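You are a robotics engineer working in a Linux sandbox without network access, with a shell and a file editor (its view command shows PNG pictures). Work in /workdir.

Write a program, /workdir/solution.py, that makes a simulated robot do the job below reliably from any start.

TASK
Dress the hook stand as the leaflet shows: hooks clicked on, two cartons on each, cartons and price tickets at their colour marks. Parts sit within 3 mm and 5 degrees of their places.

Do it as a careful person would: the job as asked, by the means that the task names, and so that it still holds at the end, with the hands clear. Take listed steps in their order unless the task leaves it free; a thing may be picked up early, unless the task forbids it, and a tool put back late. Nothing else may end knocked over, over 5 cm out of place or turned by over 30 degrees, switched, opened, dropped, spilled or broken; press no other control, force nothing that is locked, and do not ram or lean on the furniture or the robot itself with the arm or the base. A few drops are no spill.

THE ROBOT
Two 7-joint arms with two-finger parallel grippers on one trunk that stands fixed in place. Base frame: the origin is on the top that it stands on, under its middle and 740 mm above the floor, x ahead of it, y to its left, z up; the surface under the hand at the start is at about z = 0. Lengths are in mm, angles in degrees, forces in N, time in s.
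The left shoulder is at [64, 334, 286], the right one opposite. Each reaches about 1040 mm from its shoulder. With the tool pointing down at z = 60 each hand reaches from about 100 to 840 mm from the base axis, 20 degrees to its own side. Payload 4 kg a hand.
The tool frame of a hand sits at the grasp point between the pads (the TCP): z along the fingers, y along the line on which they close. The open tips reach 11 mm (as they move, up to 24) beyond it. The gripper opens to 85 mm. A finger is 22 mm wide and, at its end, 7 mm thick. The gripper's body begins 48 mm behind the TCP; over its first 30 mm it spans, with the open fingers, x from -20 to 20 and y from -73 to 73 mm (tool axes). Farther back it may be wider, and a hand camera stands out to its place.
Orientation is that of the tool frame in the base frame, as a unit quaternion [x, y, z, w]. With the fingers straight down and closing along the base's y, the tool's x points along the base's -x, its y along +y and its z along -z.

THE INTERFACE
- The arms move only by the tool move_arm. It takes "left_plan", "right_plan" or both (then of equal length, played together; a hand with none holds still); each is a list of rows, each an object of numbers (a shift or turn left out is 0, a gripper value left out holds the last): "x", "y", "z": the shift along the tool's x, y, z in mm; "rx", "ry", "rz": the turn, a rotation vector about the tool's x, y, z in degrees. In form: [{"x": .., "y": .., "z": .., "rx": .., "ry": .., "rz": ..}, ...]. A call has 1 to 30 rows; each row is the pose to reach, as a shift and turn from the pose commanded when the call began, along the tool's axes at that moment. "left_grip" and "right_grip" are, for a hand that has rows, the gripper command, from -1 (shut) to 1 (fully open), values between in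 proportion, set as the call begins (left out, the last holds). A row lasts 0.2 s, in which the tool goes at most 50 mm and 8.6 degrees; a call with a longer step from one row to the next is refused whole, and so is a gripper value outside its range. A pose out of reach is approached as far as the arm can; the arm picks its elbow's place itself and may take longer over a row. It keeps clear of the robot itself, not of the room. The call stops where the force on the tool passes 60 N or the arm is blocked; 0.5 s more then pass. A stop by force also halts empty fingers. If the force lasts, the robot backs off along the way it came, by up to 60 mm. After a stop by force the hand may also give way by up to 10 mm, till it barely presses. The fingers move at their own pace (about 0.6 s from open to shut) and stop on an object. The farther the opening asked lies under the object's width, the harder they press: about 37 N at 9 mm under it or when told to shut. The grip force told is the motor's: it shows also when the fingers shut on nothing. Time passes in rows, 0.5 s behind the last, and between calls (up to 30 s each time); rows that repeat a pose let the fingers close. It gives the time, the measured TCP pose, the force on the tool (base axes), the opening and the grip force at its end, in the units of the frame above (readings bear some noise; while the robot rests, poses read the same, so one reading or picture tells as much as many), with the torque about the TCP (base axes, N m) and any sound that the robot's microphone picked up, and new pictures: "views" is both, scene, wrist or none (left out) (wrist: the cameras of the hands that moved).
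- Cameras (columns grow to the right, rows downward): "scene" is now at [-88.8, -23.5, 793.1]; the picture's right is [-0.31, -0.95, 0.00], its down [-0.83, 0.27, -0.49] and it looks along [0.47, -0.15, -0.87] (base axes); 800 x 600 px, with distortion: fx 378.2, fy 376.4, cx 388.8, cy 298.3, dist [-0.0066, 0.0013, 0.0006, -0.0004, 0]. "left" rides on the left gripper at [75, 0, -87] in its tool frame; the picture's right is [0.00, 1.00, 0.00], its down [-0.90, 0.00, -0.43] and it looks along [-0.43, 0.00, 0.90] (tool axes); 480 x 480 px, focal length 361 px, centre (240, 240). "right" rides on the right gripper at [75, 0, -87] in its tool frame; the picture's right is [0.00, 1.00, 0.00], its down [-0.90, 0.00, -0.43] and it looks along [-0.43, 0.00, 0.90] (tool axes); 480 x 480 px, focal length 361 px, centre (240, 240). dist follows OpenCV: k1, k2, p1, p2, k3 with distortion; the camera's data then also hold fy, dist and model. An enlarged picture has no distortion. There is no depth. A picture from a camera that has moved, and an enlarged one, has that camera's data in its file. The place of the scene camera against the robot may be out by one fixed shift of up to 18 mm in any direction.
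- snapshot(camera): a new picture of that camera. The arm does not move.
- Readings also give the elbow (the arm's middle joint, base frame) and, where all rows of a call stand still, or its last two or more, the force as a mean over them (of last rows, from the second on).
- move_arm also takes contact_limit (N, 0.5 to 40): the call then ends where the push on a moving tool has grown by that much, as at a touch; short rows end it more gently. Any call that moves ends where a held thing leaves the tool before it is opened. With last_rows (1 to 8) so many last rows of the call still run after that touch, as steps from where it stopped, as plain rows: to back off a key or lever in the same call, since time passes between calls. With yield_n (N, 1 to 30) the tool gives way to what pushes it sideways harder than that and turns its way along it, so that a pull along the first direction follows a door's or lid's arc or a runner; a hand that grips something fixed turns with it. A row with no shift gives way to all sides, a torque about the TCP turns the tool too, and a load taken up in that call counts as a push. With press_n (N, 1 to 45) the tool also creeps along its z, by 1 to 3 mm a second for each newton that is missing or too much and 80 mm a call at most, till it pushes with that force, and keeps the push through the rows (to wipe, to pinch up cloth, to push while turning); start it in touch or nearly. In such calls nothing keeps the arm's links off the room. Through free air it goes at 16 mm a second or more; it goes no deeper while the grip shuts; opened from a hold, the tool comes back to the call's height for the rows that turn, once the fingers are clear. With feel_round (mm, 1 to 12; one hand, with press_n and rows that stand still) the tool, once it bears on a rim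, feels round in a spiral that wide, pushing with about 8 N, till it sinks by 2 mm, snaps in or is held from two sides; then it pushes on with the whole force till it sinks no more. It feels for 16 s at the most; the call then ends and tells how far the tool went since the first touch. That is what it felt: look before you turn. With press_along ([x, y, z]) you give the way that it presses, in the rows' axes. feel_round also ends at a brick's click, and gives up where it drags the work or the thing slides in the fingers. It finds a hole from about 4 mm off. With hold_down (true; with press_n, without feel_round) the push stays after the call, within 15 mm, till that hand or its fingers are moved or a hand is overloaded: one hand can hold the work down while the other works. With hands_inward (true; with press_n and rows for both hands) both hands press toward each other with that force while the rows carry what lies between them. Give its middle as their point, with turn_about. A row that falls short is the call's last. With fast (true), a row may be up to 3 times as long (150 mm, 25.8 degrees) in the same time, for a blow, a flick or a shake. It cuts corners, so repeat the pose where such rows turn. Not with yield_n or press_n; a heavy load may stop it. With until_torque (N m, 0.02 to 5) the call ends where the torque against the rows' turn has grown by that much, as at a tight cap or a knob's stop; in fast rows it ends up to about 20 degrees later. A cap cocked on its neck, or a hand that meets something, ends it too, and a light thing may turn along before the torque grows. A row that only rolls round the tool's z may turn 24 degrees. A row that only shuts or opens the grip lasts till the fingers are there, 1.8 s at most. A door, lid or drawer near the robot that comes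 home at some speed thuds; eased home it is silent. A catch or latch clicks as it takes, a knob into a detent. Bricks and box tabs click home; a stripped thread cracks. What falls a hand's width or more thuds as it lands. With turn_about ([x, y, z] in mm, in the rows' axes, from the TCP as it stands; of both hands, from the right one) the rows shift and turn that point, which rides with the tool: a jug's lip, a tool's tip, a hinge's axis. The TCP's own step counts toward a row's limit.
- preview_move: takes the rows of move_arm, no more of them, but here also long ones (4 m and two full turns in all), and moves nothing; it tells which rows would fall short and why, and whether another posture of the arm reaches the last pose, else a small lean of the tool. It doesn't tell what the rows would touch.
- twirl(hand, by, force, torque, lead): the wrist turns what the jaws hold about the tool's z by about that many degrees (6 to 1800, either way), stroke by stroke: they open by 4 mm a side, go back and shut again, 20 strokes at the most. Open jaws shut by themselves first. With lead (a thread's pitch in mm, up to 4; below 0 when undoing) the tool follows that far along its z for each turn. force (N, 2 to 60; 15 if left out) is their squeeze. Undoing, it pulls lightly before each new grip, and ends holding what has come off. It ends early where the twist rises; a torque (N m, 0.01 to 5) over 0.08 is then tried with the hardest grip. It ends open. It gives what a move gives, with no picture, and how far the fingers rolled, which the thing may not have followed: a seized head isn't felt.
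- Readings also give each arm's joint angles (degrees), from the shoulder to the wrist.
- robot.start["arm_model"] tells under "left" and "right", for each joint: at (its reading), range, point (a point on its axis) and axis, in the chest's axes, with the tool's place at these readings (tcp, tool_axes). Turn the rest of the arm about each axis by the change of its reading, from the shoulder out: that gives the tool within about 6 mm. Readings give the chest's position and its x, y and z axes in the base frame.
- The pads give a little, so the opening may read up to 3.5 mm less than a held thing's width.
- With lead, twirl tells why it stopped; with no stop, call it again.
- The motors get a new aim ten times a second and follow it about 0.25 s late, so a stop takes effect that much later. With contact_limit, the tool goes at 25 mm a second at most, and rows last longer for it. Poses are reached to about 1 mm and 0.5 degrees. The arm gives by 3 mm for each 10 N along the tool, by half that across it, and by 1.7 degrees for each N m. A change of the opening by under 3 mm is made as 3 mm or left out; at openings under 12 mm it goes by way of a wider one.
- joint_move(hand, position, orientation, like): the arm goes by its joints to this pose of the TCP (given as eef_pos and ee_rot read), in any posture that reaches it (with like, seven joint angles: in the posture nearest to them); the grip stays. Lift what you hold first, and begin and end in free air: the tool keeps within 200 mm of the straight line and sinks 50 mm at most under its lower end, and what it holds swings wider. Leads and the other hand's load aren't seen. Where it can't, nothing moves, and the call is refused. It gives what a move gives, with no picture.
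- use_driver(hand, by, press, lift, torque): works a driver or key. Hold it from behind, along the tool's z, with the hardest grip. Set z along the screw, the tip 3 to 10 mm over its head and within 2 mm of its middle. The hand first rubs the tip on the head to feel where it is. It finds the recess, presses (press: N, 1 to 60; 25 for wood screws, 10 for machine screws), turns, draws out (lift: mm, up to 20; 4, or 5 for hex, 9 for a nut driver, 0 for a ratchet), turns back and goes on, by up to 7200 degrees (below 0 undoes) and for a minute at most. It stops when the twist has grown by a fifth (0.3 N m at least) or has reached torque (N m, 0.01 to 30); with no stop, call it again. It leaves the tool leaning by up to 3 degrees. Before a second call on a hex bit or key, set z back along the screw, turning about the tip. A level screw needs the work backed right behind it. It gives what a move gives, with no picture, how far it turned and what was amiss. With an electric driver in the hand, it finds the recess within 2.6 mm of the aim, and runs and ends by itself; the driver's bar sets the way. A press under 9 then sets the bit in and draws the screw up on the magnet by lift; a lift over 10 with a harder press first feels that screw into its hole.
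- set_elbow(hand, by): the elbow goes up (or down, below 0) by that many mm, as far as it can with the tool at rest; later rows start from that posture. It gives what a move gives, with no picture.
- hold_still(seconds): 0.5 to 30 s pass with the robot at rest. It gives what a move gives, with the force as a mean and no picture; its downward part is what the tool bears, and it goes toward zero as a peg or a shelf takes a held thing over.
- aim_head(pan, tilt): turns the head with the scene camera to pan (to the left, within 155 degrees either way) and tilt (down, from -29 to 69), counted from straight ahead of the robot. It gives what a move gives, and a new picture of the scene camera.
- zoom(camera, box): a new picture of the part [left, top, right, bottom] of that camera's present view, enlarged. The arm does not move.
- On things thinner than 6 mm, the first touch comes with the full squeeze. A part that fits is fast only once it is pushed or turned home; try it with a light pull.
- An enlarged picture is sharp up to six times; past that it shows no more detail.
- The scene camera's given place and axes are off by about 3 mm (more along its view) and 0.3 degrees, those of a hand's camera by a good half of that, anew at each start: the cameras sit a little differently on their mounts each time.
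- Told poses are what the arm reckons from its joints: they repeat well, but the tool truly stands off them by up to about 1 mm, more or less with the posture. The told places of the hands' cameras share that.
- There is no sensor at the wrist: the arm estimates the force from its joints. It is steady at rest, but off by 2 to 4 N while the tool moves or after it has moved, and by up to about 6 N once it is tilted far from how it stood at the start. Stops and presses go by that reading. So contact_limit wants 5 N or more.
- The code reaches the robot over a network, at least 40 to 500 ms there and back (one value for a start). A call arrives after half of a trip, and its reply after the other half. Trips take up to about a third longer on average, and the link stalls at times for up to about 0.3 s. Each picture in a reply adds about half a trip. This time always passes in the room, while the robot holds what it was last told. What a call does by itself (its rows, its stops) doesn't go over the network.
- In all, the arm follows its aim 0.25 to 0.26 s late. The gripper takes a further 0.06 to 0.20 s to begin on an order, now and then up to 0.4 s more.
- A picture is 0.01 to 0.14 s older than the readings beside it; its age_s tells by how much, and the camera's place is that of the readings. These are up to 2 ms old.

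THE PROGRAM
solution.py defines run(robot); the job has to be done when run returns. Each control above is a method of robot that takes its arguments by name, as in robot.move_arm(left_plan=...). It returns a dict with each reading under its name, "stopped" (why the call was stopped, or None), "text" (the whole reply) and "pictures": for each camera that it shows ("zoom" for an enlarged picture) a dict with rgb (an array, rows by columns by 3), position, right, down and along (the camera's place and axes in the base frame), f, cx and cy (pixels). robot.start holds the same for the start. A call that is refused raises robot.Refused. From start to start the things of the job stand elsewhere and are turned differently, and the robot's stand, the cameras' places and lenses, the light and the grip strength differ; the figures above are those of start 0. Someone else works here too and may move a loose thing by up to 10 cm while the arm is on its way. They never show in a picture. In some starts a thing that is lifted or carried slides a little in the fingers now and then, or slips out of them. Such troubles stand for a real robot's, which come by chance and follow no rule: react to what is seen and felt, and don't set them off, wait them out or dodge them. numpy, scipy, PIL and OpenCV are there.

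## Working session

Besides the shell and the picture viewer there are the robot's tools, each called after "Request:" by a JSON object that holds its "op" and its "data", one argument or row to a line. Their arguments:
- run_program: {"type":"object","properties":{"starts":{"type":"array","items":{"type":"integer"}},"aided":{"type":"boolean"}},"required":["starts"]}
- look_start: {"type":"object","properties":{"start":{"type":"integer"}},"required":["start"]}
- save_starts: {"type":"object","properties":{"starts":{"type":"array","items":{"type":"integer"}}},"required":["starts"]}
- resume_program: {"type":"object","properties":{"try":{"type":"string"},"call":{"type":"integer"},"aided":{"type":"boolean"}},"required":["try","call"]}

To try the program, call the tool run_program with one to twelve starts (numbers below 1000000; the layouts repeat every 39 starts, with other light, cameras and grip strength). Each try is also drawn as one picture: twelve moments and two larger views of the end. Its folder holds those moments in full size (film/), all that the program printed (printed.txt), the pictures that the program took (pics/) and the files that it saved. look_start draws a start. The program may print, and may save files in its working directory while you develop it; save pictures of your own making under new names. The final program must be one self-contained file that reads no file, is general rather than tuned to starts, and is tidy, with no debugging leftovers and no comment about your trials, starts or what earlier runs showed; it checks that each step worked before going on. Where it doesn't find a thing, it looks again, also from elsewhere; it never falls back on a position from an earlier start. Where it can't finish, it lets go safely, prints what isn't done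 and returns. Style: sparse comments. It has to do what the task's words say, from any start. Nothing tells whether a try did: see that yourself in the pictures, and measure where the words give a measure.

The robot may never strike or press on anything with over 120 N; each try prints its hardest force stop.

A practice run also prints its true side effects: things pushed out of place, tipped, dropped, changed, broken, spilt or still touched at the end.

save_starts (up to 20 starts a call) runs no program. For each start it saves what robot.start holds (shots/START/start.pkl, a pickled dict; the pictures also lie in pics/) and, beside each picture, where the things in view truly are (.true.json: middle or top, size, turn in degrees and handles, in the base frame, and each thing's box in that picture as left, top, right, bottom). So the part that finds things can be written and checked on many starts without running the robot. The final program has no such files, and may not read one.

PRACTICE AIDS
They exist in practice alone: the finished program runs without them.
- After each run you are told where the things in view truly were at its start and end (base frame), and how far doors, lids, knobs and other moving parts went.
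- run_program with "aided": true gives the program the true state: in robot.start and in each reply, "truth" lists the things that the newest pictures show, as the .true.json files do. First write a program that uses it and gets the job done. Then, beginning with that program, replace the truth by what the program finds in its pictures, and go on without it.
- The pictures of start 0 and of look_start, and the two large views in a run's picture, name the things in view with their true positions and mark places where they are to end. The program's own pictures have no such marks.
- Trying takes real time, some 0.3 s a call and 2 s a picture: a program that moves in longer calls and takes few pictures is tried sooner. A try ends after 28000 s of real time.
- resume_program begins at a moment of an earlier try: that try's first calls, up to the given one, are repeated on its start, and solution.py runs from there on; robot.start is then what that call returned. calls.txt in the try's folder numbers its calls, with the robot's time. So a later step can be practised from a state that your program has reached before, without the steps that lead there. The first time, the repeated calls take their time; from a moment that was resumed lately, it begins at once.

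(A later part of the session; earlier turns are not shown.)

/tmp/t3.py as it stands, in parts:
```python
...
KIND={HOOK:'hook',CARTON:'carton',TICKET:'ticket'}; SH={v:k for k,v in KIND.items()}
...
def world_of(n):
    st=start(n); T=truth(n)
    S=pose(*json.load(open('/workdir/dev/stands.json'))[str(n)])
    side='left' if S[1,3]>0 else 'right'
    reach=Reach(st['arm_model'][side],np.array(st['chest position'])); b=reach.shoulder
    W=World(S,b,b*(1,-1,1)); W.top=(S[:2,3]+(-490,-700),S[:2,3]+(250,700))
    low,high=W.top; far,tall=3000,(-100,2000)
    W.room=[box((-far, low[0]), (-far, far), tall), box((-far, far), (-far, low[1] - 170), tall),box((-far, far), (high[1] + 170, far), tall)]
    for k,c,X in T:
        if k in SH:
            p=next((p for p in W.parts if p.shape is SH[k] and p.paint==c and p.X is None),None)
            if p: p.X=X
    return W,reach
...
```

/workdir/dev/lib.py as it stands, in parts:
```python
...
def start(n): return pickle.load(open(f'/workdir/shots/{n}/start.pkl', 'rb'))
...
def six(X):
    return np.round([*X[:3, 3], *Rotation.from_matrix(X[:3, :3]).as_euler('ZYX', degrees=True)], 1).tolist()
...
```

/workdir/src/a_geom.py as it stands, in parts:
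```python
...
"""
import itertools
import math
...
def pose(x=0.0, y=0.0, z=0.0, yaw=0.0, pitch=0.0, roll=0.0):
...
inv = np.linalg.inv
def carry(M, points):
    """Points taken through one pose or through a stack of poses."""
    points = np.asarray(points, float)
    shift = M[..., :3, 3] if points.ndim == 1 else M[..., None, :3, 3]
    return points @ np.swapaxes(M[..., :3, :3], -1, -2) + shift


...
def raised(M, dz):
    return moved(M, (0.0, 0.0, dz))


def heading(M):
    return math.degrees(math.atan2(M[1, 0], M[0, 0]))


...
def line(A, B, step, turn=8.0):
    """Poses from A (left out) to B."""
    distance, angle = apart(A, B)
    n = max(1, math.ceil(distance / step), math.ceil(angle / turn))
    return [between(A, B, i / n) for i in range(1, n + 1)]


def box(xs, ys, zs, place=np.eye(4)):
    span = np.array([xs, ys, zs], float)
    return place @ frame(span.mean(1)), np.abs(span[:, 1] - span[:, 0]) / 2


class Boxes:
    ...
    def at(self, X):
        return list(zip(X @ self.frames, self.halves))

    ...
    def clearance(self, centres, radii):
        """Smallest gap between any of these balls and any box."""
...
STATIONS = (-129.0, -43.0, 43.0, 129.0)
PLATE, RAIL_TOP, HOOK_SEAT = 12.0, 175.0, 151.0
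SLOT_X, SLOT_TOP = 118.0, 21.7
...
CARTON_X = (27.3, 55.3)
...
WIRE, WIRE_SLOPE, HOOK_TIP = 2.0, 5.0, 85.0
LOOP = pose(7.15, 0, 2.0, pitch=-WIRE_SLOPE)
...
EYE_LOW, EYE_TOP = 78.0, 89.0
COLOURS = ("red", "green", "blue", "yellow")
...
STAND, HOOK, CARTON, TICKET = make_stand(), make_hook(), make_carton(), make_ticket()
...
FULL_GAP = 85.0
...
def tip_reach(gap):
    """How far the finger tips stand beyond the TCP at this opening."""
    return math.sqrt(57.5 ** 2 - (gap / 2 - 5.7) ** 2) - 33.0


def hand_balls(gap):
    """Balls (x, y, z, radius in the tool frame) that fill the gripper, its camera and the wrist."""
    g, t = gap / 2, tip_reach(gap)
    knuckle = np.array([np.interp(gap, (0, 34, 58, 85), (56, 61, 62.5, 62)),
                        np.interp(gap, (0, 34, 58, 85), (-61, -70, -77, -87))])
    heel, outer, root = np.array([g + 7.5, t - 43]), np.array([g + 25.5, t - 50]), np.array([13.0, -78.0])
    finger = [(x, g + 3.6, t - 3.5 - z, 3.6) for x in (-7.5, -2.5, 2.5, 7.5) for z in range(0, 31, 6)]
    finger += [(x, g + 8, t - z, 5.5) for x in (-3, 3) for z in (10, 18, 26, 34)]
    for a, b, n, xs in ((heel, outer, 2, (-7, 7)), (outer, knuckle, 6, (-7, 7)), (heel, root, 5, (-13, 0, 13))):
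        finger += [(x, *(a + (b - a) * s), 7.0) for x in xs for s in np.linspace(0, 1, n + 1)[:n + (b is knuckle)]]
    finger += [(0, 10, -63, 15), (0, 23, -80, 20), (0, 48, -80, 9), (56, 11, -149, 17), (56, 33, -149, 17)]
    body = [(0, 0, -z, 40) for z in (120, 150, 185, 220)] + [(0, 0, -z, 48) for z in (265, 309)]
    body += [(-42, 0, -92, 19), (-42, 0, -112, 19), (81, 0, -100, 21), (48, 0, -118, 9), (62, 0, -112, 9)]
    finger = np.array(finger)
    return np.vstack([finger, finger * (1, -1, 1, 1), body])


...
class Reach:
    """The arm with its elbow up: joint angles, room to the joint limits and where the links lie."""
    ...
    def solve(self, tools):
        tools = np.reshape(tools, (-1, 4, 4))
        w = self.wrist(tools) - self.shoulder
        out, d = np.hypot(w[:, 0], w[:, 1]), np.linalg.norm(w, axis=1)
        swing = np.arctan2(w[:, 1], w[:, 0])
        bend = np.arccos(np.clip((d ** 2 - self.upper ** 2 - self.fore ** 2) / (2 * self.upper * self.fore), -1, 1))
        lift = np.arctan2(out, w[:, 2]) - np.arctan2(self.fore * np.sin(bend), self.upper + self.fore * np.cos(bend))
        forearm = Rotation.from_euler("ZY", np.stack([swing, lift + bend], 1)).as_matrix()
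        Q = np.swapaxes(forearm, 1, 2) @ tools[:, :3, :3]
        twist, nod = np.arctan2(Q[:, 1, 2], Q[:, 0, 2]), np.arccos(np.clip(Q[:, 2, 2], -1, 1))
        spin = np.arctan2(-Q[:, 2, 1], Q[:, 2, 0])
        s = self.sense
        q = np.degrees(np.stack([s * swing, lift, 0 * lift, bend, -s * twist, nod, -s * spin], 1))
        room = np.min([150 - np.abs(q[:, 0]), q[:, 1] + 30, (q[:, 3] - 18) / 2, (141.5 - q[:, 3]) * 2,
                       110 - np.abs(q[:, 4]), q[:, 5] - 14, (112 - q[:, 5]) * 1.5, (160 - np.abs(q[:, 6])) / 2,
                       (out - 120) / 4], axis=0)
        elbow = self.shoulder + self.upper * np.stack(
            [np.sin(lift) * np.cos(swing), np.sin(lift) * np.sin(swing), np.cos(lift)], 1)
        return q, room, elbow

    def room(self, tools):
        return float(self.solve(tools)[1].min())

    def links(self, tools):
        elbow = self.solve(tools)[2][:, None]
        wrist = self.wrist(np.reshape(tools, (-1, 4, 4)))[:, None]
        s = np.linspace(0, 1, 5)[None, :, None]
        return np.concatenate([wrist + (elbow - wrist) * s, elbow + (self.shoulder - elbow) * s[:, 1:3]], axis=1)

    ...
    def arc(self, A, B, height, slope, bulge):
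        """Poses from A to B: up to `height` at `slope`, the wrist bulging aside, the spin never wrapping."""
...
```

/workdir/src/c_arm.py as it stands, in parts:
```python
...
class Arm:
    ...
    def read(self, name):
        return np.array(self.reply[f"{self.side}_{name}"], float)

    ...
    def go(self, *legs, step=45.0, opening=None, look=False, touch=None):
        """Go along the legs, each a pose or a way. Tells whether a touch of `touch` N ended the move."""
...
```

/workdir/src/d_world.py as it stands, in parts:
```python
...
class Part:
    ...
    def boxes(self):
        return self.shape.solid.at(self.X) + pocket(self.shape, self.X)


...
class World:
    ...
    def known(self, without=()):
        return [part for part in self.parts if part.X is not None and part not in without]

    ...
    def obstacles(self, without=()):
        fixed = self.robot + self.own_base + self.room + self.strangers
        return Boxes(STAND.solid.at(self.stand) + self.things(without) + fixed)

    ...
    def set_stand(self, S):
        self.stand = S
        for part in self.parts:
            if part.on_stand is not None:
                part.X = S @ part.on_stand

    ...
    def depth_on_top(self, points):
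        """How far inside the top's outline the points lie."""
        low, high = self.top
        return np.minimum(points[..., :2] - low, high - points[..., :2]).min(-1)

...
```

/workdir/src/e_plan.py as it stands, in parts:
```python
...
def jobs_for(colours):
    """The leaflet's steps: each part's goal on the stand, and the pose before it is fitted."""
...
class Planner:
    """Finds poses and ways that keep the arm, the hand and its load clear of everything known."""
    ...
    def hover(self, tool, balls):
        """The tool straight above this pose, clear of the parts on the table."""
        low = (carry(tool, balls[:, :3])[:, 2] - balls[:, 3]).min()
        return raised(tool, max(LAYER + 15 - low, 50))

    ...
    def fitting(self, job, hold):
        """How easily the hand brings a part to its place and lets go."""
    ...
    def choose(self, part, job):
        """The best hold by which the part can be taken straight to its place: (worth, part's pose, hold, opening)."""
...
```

```bash
cd /workdir; cat > /tmp/t4.py <<'EOF'
__name__='x'; exec(open('/tmp/t3.py').read())
NAMES_=['J1','J2','J4lo','J4hi','J5','J6lo','J6hi','J7','out']
def why(W,reach,p,tool,gap):
    P=Planner(reach,W,[p]); q,room,_=reach.solve(tool); q=q[0]
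    balls=hand_balls(gap); way=np.array([tool,*line(tool,P.hover(tool,balls),15)])
    if reach.room(way)<0:
        q=reach.solve(way)[0][reach.solve(way)[1].argmin()]
        r=[150-abs(q[0]),q[1]+30,(q[3]-18)/2,(141.5-q[3])*2,110-abs(q[4]),q[5]-14,(112-q[5])*1.5,(160-abs(q[6]))/2,reach.room(way)+.01]
        return f'{NAMES_[int(np.argmin(r))]}{reach.room(way):.0f}'
    groups=dict(st=STAND.solid.at(W.stand),pole=HEAD_POLE,base=W.own_base,room=W.room,tab=[TABLE])
    for o in W.known([p]): groups.setdefault(KIND[o.shape][:2],[]).extend(o.boxes())
    g={k:Boxes(v).clearance(carry(way,balls[:,:3]),balls[:,3]) for k,v in groups.items()}
    g['link']=P.tall.clearance(reach.links(way),52.)
    k=min(g,key=g.get); return f'{k}{g[k]:.0f}'
for n in (0,3,4,7,10,11,12,16,22):
    W,reach=world_of(n)
    for job in jobs_for(COLOURS):
        c=[p for p in W.known() if p.shape is job.shape and p.paint==job.paint and p.on_stand is None]
        if not c: continue
        plans=[(Planner(reach,W,[p]).choose(p,job),p) for p in c]
        ok=[x for x in plans if x[0]]
        if not ok:
            p=c[0]; print(n,job.name,six(inv(W.stand)@p.X)[:4])
            for tw in p.shape.twins:
              for back in (0,1):
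                print('    ',back,' '.join(why(W,reach,p,p.X@tw@h.tool,h.width+10) for h in FITTING[p.shape][back::4]))
        else: pl,p=max(ok,key=lambda x:x[0][0])
        p.on_stand=job.goal; W.set_stand(W.stand)
W,reach=world_of(0)
for job in jobs_for(COLOURS):
    p=next(p for p in W.known() if p.shape is job.shape and p.paint==job.paint and p.on_stand is None)
    if 'green' in job.name:
        for back in (0,1): print(job.name,back,[round(Planner(reach,W,[p]).fitting(job,h),1) for h in FITTING[p.shape][back::2]])
    p.on_stand=job.goal; W.set_stand(W.stand)
EOF
python3 /tmp/t4.py
```

```text
[27.3, 0.0, 67.8, 0.0, 0.0, 0.0] [55.3, 0.0, 70.2, 0.0, 0.0, 0.0]
0 hook at the yellow mark [-48.6, -228.6, 0.6, -15.0]
     0 J4hi-9 st0 st-13 st-13 st-9 st-4
     1 J4hi-9 st0 J7-2 J7-4 J7-5 J7-6
3 green ticket [-82.0, 144.0, 8.0, -13.0]
     0 J4hi-4 ca-19 ca-29 st-34 st-42 ca-41
     1 J4hi-4 st-3 J7-0 J7-3 J7-4 J7-5
     0 J4hi-4 J4hi-13 J4hi-18 J4hi-18 J4hi-14 J4hi-7
     1 J4hi-4 J4hi-13 J4hi-18 J4hi-18 J4hi-14 J7-9
3 yellow ticket [-117.0, 152.0, 8.0, -13.0]
     0 J4hi-10 J4hi-1 st-20 st-19 st-29 st-39
     1 J4hi-10 J4hi-1 J7-1 J7-4 J7-5 J7-6
     0 J4hi-10 J4hi-16 J4hi-17 J4hi-15 J4hi-8 link-39
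     1 J4hi-10 J4hi-16 J4hi-17 J4hi-15 J7-10 J7-9
4 front blue carton [-14.0, 265.0, 0.0, -71.0]
     0 st-16 st-11 J6lo-0 J5-10 J4hi-19 J4hi-24
     1 pole-6 pole-3 J6lo-0 J5-10 J4hi-19 J4hi-24
     0 pole-7 pole-10 pole-13 pole-12 pole-12 link-13
     1 st-17 pole-10 J7-1 J7-3 J7-3 J7-4
4 red ticket [-161.0, 135.0, 8.0, -19.0]
     0 J4hi-9 J4hi-19 J4hi-26 J4hi-28 J4hi-24 J4hi-17
     1 J4hi-9 J4hi-19 J4hi-26 J4hi-28 J4hi-24 J4hi-17
     0 J4hi-9 pole1 pole-2 pole-6 pole-11 pole-14
     1 J4hi-9 pole1 J7-2 J7-4 J7-5 J7-6
4 blue ticket [-195.0, 147.0, 8.0, -19.0]
     0 J4hi-1 J4hi-14 J4hi-23 J4hi-29 J4hi-28 J4hi-24
     1 J4hi-1 J4hi-14 J4hi-23 J4hi-29 J4hi-28 J4hi-24
     0 J4hi-1 pole-9 pole-12 pole-10 pole-14 pole-17
     1 J4hi-1 pole-9 J7-1 J7-3 J7-5 J7-5
7 hook at the yellow mark [-29.0, -225.0, 0.6, 0.0]
     0 J6lo-8 st-3 st-14 st-14 st-12 st-12
     1 J6lo-8 st-3 J7-2 J7-4 J7-5 J7-6
7 blue ticket [-208.0, 227.0, 8.0, 35.0]
     0 pole-23 pole-19 pole-14 pole-14 pole-14 pole-13
     1 pole-23 pole-19 pole-14 J7-1 J7-2 J7-3
     0 pole-23 J6lo-1 J4hi-2 J4hi-9 J4hi-12 J4hi-10
     1 pole-23 J6lo-1 J4hi-2 J7-9 J4hi-12 J4hi-10
10 front red carton [-77.0, 404.0, 0.0, -87.0]
     0 J7-7 J7-6 J6lo-11 J5-58 J5-61 J5-60
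     1 link-1 link3 J6lo-11 J5-58 J5-61 J5-60
     0 link-1 link-5 link-7 link-9 link-10 J6hi-9
     1 J7-7 J7-8 J7-8 J7-8 J7-8 J6hi-9
10 red ticket [-165.0, 160.0, 8.0, 20.0]
     0 J4hi-17 J4hi-15 J4hi-9 J4hi-1 st-10 st-21
     1 J4hi-17 J4hi-15 J4hi-9 J7-7 J7-9 J7-10
     0 J4hi-17 J4hi-15 J4hi-9 J4hi-0 J1-6 J1-11
     1 J4hi-17 J4hi-15 J4hi-9 J7-7 J7-9 J1-11
10 green ticket [-98.0, 185.0, 8.0, 20.0]
     0 J4hi-13 J4hi-5 st-9 st-12 st-12 st-8
     1 J4hi-13 J4hi-5 J7-1 J7-4 J7-6 J7-7
     0 J4hi-13 J4hi-17 J4hi-18 J4hi-14 J4hi-6 J1-1
     1 J4hi-13 J4hi-17 J4hi-18 J4hi-14 J7-10 J7-9
10 yellow ticket [-132.0, 173.0, 8.0, 20.0]
     0 J4hi-16 J4hi-10 J4hi-2 st-19 st-8 st-11
     1 J4hi-16 J4hi-10 J4hi-2 J7-5 J7-7 J7-8
     0 J4hi-16 J4hi-17 J4hi-14 J4hi-7 J1-0 J1-6
     1 J4hi-16 J4hi-17 J4hi-14 J7-10 J7-9 J7-10
11 hook at the yellow mark [-170.9, -268.2, 0.6, 32.0]
     0 J4hi-34 J5-55 J4hi-61 J4hi-60 J4hi-47 J4hi-33
     1 J4hi-34 J5-55 J4hi-61 J4hi-60 J4hi-47 J4hi-33
12 hook at the blue mark [-113.9, -328.8, 0.6, 4.0]
     0 ca1 ca-3 ca-7 ca-10 ca-8 ca-8
     1 ca1 ca-3 ca-7 ca-10 J7-3 J7-6
12 blue ticket [-66.0, 254.0, 8.0, 6.0]
     0 pole-17 pole-10 pole-8 pole-8 pole-7 pole-7
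     1 pole-17 pole-10 pole-8 pole-8 J7-2 J7-4
     0 pole-17 pole-23 pole-27 pole-26 pole-26 pole-28
     1 pole-17 pole-23 pole-27 J7-2 J7-6 J7-8
16 hook at the yellow mark [-151.4, -305.5, 0.6, 36.0]
     0 J4hi-22 J5-35 J4hi-43 J4hi-45 J4hi-38 J4hi-28
     1 J4hi-22 J5-35 J4hi-43 J4hi-45 J4hi-38 J4hi-28
22 green ticket [-112.0, 232.0, 8.0, -23.0]
     0 st11 st-8 st-22 st-24 st-32 st-45
     1 ti25 ti24 st12 st-9 st-32 J7-2
     0 ti25 pole5 pole-16 link-28 link-64 link-76
     1 st11 ti23 link13 link-28 link-64 J7-2
22 blue ticket [-211.0, 275.0, 8.0, -23.0]
     0 pole-22 pole-15 pole-12 pole-12 pole-11 pole-11
     1 pole-22 pole-15 pole-12 pole-12 J7-2 J7-5
     0 pole-22 link-30 link-69 link-75 link-75 link-77
     1 pole-22 link-30 link-69 link-75 link-75 J7-0
hook at the green mark 0 [1.1, 8.0, 8.0, 8.0, 8.0, 8.0, 8.0, 8.0, 8.0, 7.4, 5.8, 4.2]
hook at the green mark 1 [-inf, -inf, -inf, -inf, -inf, -inf, -inf, -inf, -inf, -inf, -inf, -inf]
back green carton 0 [3.8, 0.2, 0.0, 2.2, 7.9, 8.0, 8.0, 8.0, 8.0, 5.7, -8.6]
back green carton 1 [-inf, -inf, -inf, -inf, -inf, -inf, -inf, -inf, -inf, -inf, -inf]
front green carton 0 [3.8, 0.2, 0.0, 2.2, 7.9, 8.0, 8.0, 8.0, 8.0, 6.6, 0.5]
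front green carton 1 [-inf, -inf, -inf, -inf, -inf, -inf, -inf, -inf, -inf, -inf, -inf]
green ticket 0 [-43.2, -40.3, -25.2, 2.4, 8.0, 8.0, 8.0, 8.0, 8.0, 8.0, 2.4]
green ticket 1 [-inf, -inf, -inf, -inf, -inf, -inf, -inf, -inf, -inf, -inf, -inf]
```

```bash
cd /workdir; python3 - <<'EOF'
import sys; sys.path.insert(0,'/workdir/dev')
from lib import *
st=start(0); m=st['arm_model']['right']; print(m['range']); r=Reach(m,np.array(st['chest position'])); print(r.upper,r.fore,r.hand,r.shoulder)
print(hand_balls(60)[-13:])
EOF
```

```text
[[-175.0, 175.0], [-126.0, 126.0], [-175.0, 175.0], [2.0, 145.0], [-175.0, 175.0], [-117.0, 117.0], [-175.0, 175.0]]
420.7865135671532 314.4045324100783 309.5000161550884 [  60.1 -330.   285.8]
[[  56.  -11. -149.   17.]
 [  56.  -33. -149.   17.]
 [   0.    0. -120.   40.]
 [   0.    0. -150.   40.]
 [   0.    0. -185.   40.]
 [   0.    0. -220.   40.]
 [   0.    0. -265.   48.]
 [   0.    0. -309.   48.]
 [ -42.    0.  -92.   19.]
 [ -42.    0. -112.   19.]
 [  81.    0. -100.   21.]
 [  48.    0. -118.    9.]
 [  62.    0. -112.    9.]]
```

View /workdir/runs/011_start4/film.png

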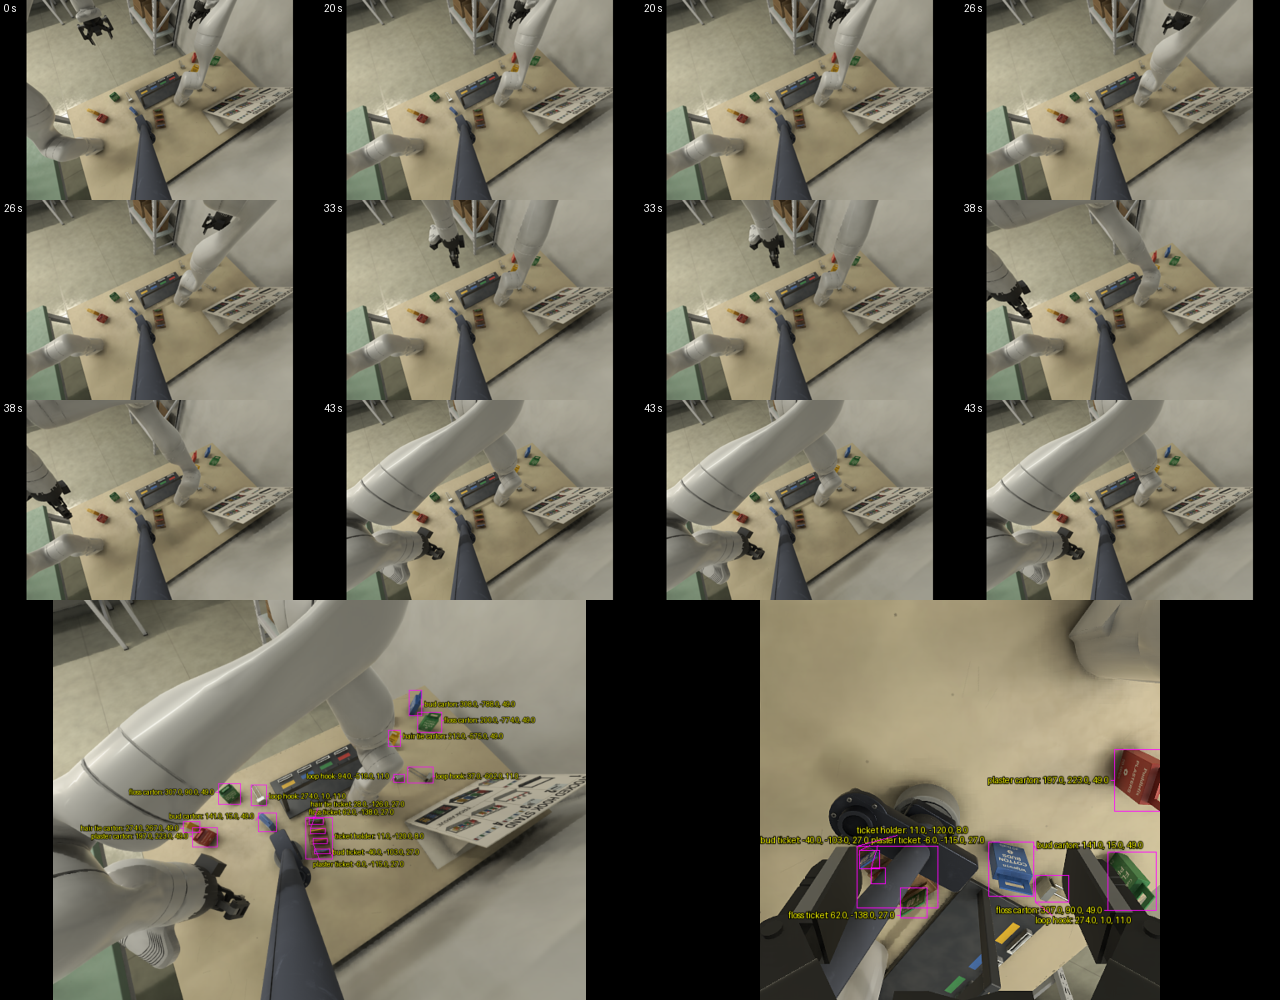

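```bash
cd /workdir; cat > src/e_plan.py <<'EOF'
# ---------------------------------------------------------------- planning

Hold = namedtuple("Hold", "tool width cost")
Job = namedtuple("Job", "name shape paint goal near")
Plan = namedtuple("Plan", "worth part X hold opening spot")
LAYER = 100.0
TABLE = box((-3000, 3000), (-3000, 3000), (-100, 0))
RELEASE = {HOOK: 12.0, CARTON: 9.0, TICKET: 9.0}
HOOK_LET_GO = 12.0


def holds(shape, width, centre, depth, leans, best=None, turn=0.0):
    """Tool poses in a part's frame with the tips `depth` beyond the centre and the camera on either side."""
    balls, found = hand_balls(width + 6), []
    for lean, back in itertools.product(leans, (0, 1)):
        tool = pose(*centre, yaw=turn, pitch=lean, roll=180) @ pose(z=depth - tip_reach(width), yaw=180 * back)
        if shape.solid.clearance(carry(tool, balls[:, :3]), balls[:, 3]) > 1:
            found.append(Hold(tool, width, 0.0 if best is None else abs(lean - best) / 5 + 4 * back))
    return found


ROUND = np.arange(-180, 180, 4.0)
FITTING = {HOOK: holds(HOOK, 30, (1.2, 0, 24), 3.7, np.arange(-5, 45, 2.5), 20),
           CARTON: holds(CARTON, 54, (1, 0, 60), 12, np.arange(15, 46, 2.5), 20),
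           TICKET: holds(TICKET, 50, (0, 0, 31), 7.8, np.arange(17.5, 50, 2.5), 30)}
ANY = {HOOK: [*holds(HOOK, 30, (0, 0, 20), 4, ROUND), *holds(HOOK, 14.3, (0, 0, 22), 4, ROUND, turn=90)],
       CARTON: [*holds(CARTON, 54, (0, 0, 58), 12, ROUND), *holds(CARTON, 54, (0, 0, 50), 1, ROUND),
                *holds(CARTON, 22, (0, 0, 56), 12, ROUND, turn=90)],
       TICKET: [*holds(TICKET, 50, (0, 0, 31), 7.8, ROUND),
                *(hold for y in (-14, 0, 14) for hold in holds(TICKET, 3, (0, y, 32), 8, ROUND, turn=90))]}


def hanging(x, y):
    """A carton that hangs by its eye this far out on a seated hook."""
    top = carry(LOOP, (0, 0, WIRE))[2] + (x - LOOP[0, 3]) * math.tan(math.radians(WIRE_SLOPE))
    return pose(x, y, HOOK_SEAT + top - EYE_TOP)


def jobs_for(colours):
    """The leaflet's steps: each part's goal on the stand, and the pose from which it is fitted."""
    stations = list(zip(STATIONS, colours))
    jobs = [Job(f"hook at the {colour} mark", HOOK, "metal", pose(0, y, HOOK_SEAT), pose(0, y, HOOK_SEAT + 34))
            for y, colour in stations]
    jobs += [Job(f"{row} {colour} carton", CARTON, colour, hanging(x, y), raised(hanging(HOOK_TIP + 16, y), 3.5))
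             for x, row in zip(CARTON_X, ("back", "front")) for y, colour in stations]
    return jobs + [Job(f"{colour} ticket", TICKET, colour, pose(SLOT_X, y, PLATE), pose(SLOT_X, y, SLOT_TOP + 6))
                   for y, colour in stations]


def with_load(balls, shape, in_hand):
    return np.vstack([balls, np.column_stack([carry(in_hand, shape.hull), np.full(len(shape.hull), 2.0)])])


def lowest(tools, balls):
    return (carry(tools, balls[:, :3])[..., 2] - balls[:, 3]).min(-1)


def hover(tool, balls):
    """The tool straight above this pose, clear of the parts on the table."""
    return raised(tool, max(LAYER + 15 - lowest(tool, balls), 50))


class Planner:
    """Finds poses and ways that keep the arm, the hand and its load clear of everything known."""

    def __init__(self, reach, world, without=()):
        self.reach, self.world = reach, world
        self.obstacles = Boxes([*world.obstacles(without), TABLE])
        self.tall = Boxes(HEAD_POLE + world.room + world.strangers + STAND.solid.at(world.stand))

    def gap(self, tools, balls):
        tools = np.reshape(tools, (-1, 4, 4))
        return min(self.obstacles.clearance(carry(tools, balls[:, :3]), balls[:, 3]),
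                   self.tall.clearance(self.reach.links(tools), 50.0))

    def route(self, A, B, balls, loaded):
        """The lowest clear arc from A to B, above all that may stand on the table; with a load, not beyond the top."""
        ends = np.array([A, B])
        room = min(2.0, self.reach.room(ends) - 1)
        floor = min(LAYER + 5, lowest(ends, balls).min() - 3)
        inside = min(60.0, self.world.depth_on_top(ends[:, :3, 3]).min()) - 10
        tight = [self.gap(end, balls) - 2 for end in ends]
        options = itertools.product((0, 30, 70, 120, 180, 260), (0, 60, -60, 130, -130, 220, -220))
        best = None
        for rise, bulge in sorted(options, key=lambda o: o[0] + 0.4 * abs(o[1])):
            way = self.reach.arc(A, B, ends[:, 2, 3].max() + rise, 3.0, bulge)
            if self.reach.room(way) < room or lowest(way, balls).min() < floor:
                continue
            away = np.linalg.norm(way[:, None, :3, 3] - ends[:, :3, 3], axis=2)
            margins = np.minimum(20.0, (tight + 0.1 * away).min(1))
            if all(self.gap(M, balls) > margin for M, margin in zip(way, margins)):
                if not loaded or self.world.depth_on_top(way[:, :3, 3]).min() > inside:
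                    return way
                best = way if best is None else best
        return best

    def descent(self, tool, width, extras=(22, 16, 10)):
        """How easily (up to 8; impossible below 1) the hand comes down to this pose, and the opening for it."""
        best = -math.inf, 0.0
        for extra in extras:
            balls = hand_balls(min(width + extra, FULL_GAP))
            way = np.array([tool, *line(tool, hover(tool, balls), 15)])
            ease = min(self.reach.room(way) + 1, 8.0)
            if ease > 1:
                ease = min(ease, self.gap(way, balls))
            best = max(best, (ease * (0.8 + 0.2 * extra / extras[0]), width + extra))
            if ease > 5 or ease < -8:
                break
        return best

    def gate(self, job, tool):
        """The tool above the job's place, with the part clear of the whole stand."""
        return raised(self.world.stand @ job.near @ tool, RAIL_TOP + 25 - job.near[2, 3])

    def fitting(self, job, hold):
        """How easily the hand brings a part to its place and lets go."""
        S = self.world.stand
        near, goal = S @ job.near @ hold.tool, raised(S @ job.goal @ hold.tool, HOOK_LET_GO * (job.shape is HOOK))
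        way = np.array([self.gate(job, hold.tool), near, *line(near, goal, 20)])
        room = min(self.reach.room(way), 8.0)
        return room if room < 0 else min(room, 3 * self.gap(way, hand_balls(hold.width + RELEASE[job.shape])))

    def direct(self, part, X, job):
        """The best hold by which a part that lies at X goes straight to its place."""
        best = None
        for hold in sorted(FITTING[part.shape], key=lambda h: h.cost):
            if best is not None and best.worth > 24 - hold.cost:
                break
            for Y in (X @ twin for twin in part.shape.twins):
                ease, opening = self.descent(Y @ hold.tool, hold.width)
                fitting = self.fitting(job, hold) if ease > 2.5 else 0
                if fitting > 2 and (best is None or 2 * ease + fitting - hold.cost > best.worth):
                    best = Plan(2 * ease + fitting - hold.cost, part, Y, hold, opening, None)
        return best

    def free_spots(self, part):
        """Bare places with room round them, the handiest first."""
        world, cells = self.world, GRID[::2, ::2].reshape(-1, 3)
        bare = cv2.erode(world.bare, np.ones((3, 3)))[::2, ::2].ravel() > 0
        out = np.linalg.norm((cells - self.reach.shoulder)[:, :2], axis=1)
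        cells = cells[bare & (world.depth_on_top(cells) > 70) & (out > 250) & (out < 620)]
        things = Boxes(world.obstacles([part]))
        cost = [np.linalg.norm(cell - part.middle) / 15 + abs(np.linalg.norm((cell - self.reach.shoulder)[:2]) - 420) / 8
                - things.clearance(cell[None] + (0, 0, 30), 50.0) for cell in cells]
        return cells[np.argsort(cost)[:25]]

    def shifting(self, part, job):
        """A hold by which the part can be set down elsewhere, upright if that can be, and so be taken anew."""
        shape, takes = part.shape, []
        for hold in ANY[shape]:
            tool = part.X @ hold.tool
            if tool[2, 2] < -0.6 and self.reach.room(tool) > 0:
                takes.append((*self.descent(tool, hold.width), hold))
        takes = sorted((take for take in takes if take[0] > 1),
                       key=lambda take: -take[0] + 3 * (part.X @ take[2].tool)[2, 2])
        spots = self.free_spots(part) if takes else ()
        for rest in (rest for rest in shape.rests if rest[2, 2] > min(part.X[2, 2] + 0.5, 0.9)):
            fits = [take for take in takes if (rest @ take[2].tool)[2, 2] < -0.6][:12]
            for (ease, opening, hold), cell in itertools.product(fits, spots):
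                for yaw in (0, 25, -25, 180, 155, -155, 50, -50):
                    Y = pose(*cell, yaw + heading(self.world.stand)) @ rest
                    if self.descent(Y @ hold.tool, hold.width, (14,))[0] > min(ease, 5):
                        onward = self.direct(part, Y, job) if rest[2, 2] > 0.9 else None
                        if rest[2, 2] < 0.9 or onward is not None and onward.worth > 16:
                            return Plan(2 * ease - 14, part, part.X, hold, opening, Y)
        return None

    def plan(self, part, job):
        direct = self.direct(part, part.X, job)
        if direct is not None and direct.worth > 10:
            return direct
        return max((p for p in (direct, self.shifting(part, job)) if p), key=lambda p: p.worth, default=None)
EOF
python3 - <<'EOF'
s=open('/workdir/src/a_geom.py').read()
s=s.replace("(141.5 - q[:, 3]) * 2","(143 - q[:, 3]) * 2.5").replace("(160 - np.abs(q[:, 6])) / 2","(166 - np.abs(q[:, 6])) / 2")
s=s.replace("def hand_balls(gap):","@functools.lru_cache(maxsize=64)\ndef hand_balls(gap):").replace("import itertools","import functools\nimport itertools")
open('/workdir/src/a_geom.py','w').write(s)
s=open('/tmp/t3.py').read()
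a=s.index("        plans=[")
s=s[:a]+'''        plans=[Planner(reach,W,[p]).direct(p,p.X,job) for p in c]
        ok=[x for x in plans if x and x.worth>10]
        if not ok: ok=[x for x in (Planner(reach,W,[p]).plan(p,job) for p in c) if x]
        if not ok: p=c[0]; out.append(f'NONE({job.name[:9]} {six(p.X)[:4]})')
        else:
            pl=max(ok,key=lambda x:x.worth); p=pl.part; out.append(f'{pl.worth:.0f}' if pl.spot is None else f'S{(pl.worth+14)/2:.0f}/{pl.hold.width:.0f}')
        p.on_stand=job.goal; W.set_stand(W.stand)
    print(n,six(W.stand)[:2],round(time.time()-t),' '.join(out),flush=True)
'''
s=s.replace("    for k,c,X in T:\n","    W.bare[:]=(W.depth_on_top(GRID)>0)&~((GRID[...,0]<S[0,3]-130)&(GRID[...,1]<S[1,3]-250))\n    for k,c,X in T:\n")
open('/tmp/t3.py','w').write(s)
EOF
time python3 /tmp/t3.py
```

```text
[27.3, 0.0, 67.8, 0.0, 0.0, 0.0] [55.3, 0.0, 70.2, 0.0, 0.0, 0.0]
0 [255.0, -300.0] 2 24 22 18 S8/14 24 24 24 24 24 24 24 24 22 24 24 24
1 [255.0, -300.0] 0 24 24 24 22 24 24 24 24 24 ? 24 24 23 23 24 24
2 [205.0, -250.0] 1 24 24 24 ? 24 24 24 24 24 S8/54 24 23 18 22 17 21
3 [305.0, -300.0] 2 24 21 11 ? 24 24 24 24 24 24 24 24 22 S8/3 24 S8/3
4 [155.0, -250.0] 3 24 24 22 11 24 24 24 24 24 24 S8/22 24 S5/3 24 S6/3 18
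5 [255.0, -300.0] 1 24 24 ? ? 24 24 24 24 S8/22 24 24 24 22 S8/3 24 S8/3
6 [305.0, -250.0] 1 24 24 8 ? 24 24 24 24 24 24 24 24 24 24 17 24
7 [305.0, -250.0] 1 24 24 24 S8/14 24 21 24 24 24 ? 24 24 24 24 NONE(blue tick [97.0, -23.0, 8.0, 35.0]) 24
8 [305.0, -250.0] 2 24 22 16 22 24 24 24 24 24 24 24 24 24 24 24 24
9 [305.0, -250.0] 2 24 24 13 ? 24 24 24 24 24 22 24 24 24 S8/50 S3/3 22
10 [155.0, -300.0] 1 24 24 24 ? 24 24 24 24 S8/22 24 24 24 16 S3/50 22 12
11 [205.0, -200.0] 1 24 24 11 S8/30 24 24 24 24 24 24 24 ? 24 24 24 24
12 [155.0, -300.0] 2 22 18 S8/14 ? 24 24 24 24 24 24 24 24 20 24 S2/3 24
13 [305.0, -250.0] 0 24 24 23 20 24 24 24 24 24 24 24 24 24 24 24 24
14 [305.0, -250.0] 1 24 24 24 20 24 24 24 24 24 ? ? S8/22 24 24 24 24
15 [205.0, -250.0] 0 24 24 22 ? 24 24 24 24 24 ? ? 24 24 24 24 24
16 [205.0, -200.0] 1 24 19 16 S8/30 24 24 24 24 12 24 24 19 24 24 23 24
17 [255.0, -250.0] 2 24 24 24 22 24 24 24 24 24 24 23 24 22 S8/3 24 S8/3
18 [305.0, -200.0] 0 24 24 24 24 24 24 24 24 24 ? 24 18 24 24 24 24
19 [155.0, 200.0] 0 24 24 24 23 24 24 24 24 23 20 24 24 24 21 24 22
20 [205.0, -300.0] 1 24 24 24 22 24 24 24 24 24 24 24 ? S4/3 24 S5/3 22
21 [205.0, -250.0] 0 24 24 24 ? 24 24 24 24 24 ? 24 24 24 24 24 24
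22 [305.0, -250.0] 1 24 24 24 24 24 24 24 24 24 21 24 24 24 S8/50 S3/3 22
23 [305.0, -250.0] 2 24 24 24 18 24 24 24 24 24 ? 24 24 24 S8/50 S7/3 22
24 [305.0, -250.0] 1 24 24 24 22 24 24 24 24 24 24 24 ? 24 S8/50 24 S8/3
25 [305.0, -250.0] 1 24 24 24 20 24 24 24 24 17 24 24 24 24 13 16 22
real	0m28.675s
user	0m28.361s
sys	0m0.334s
```

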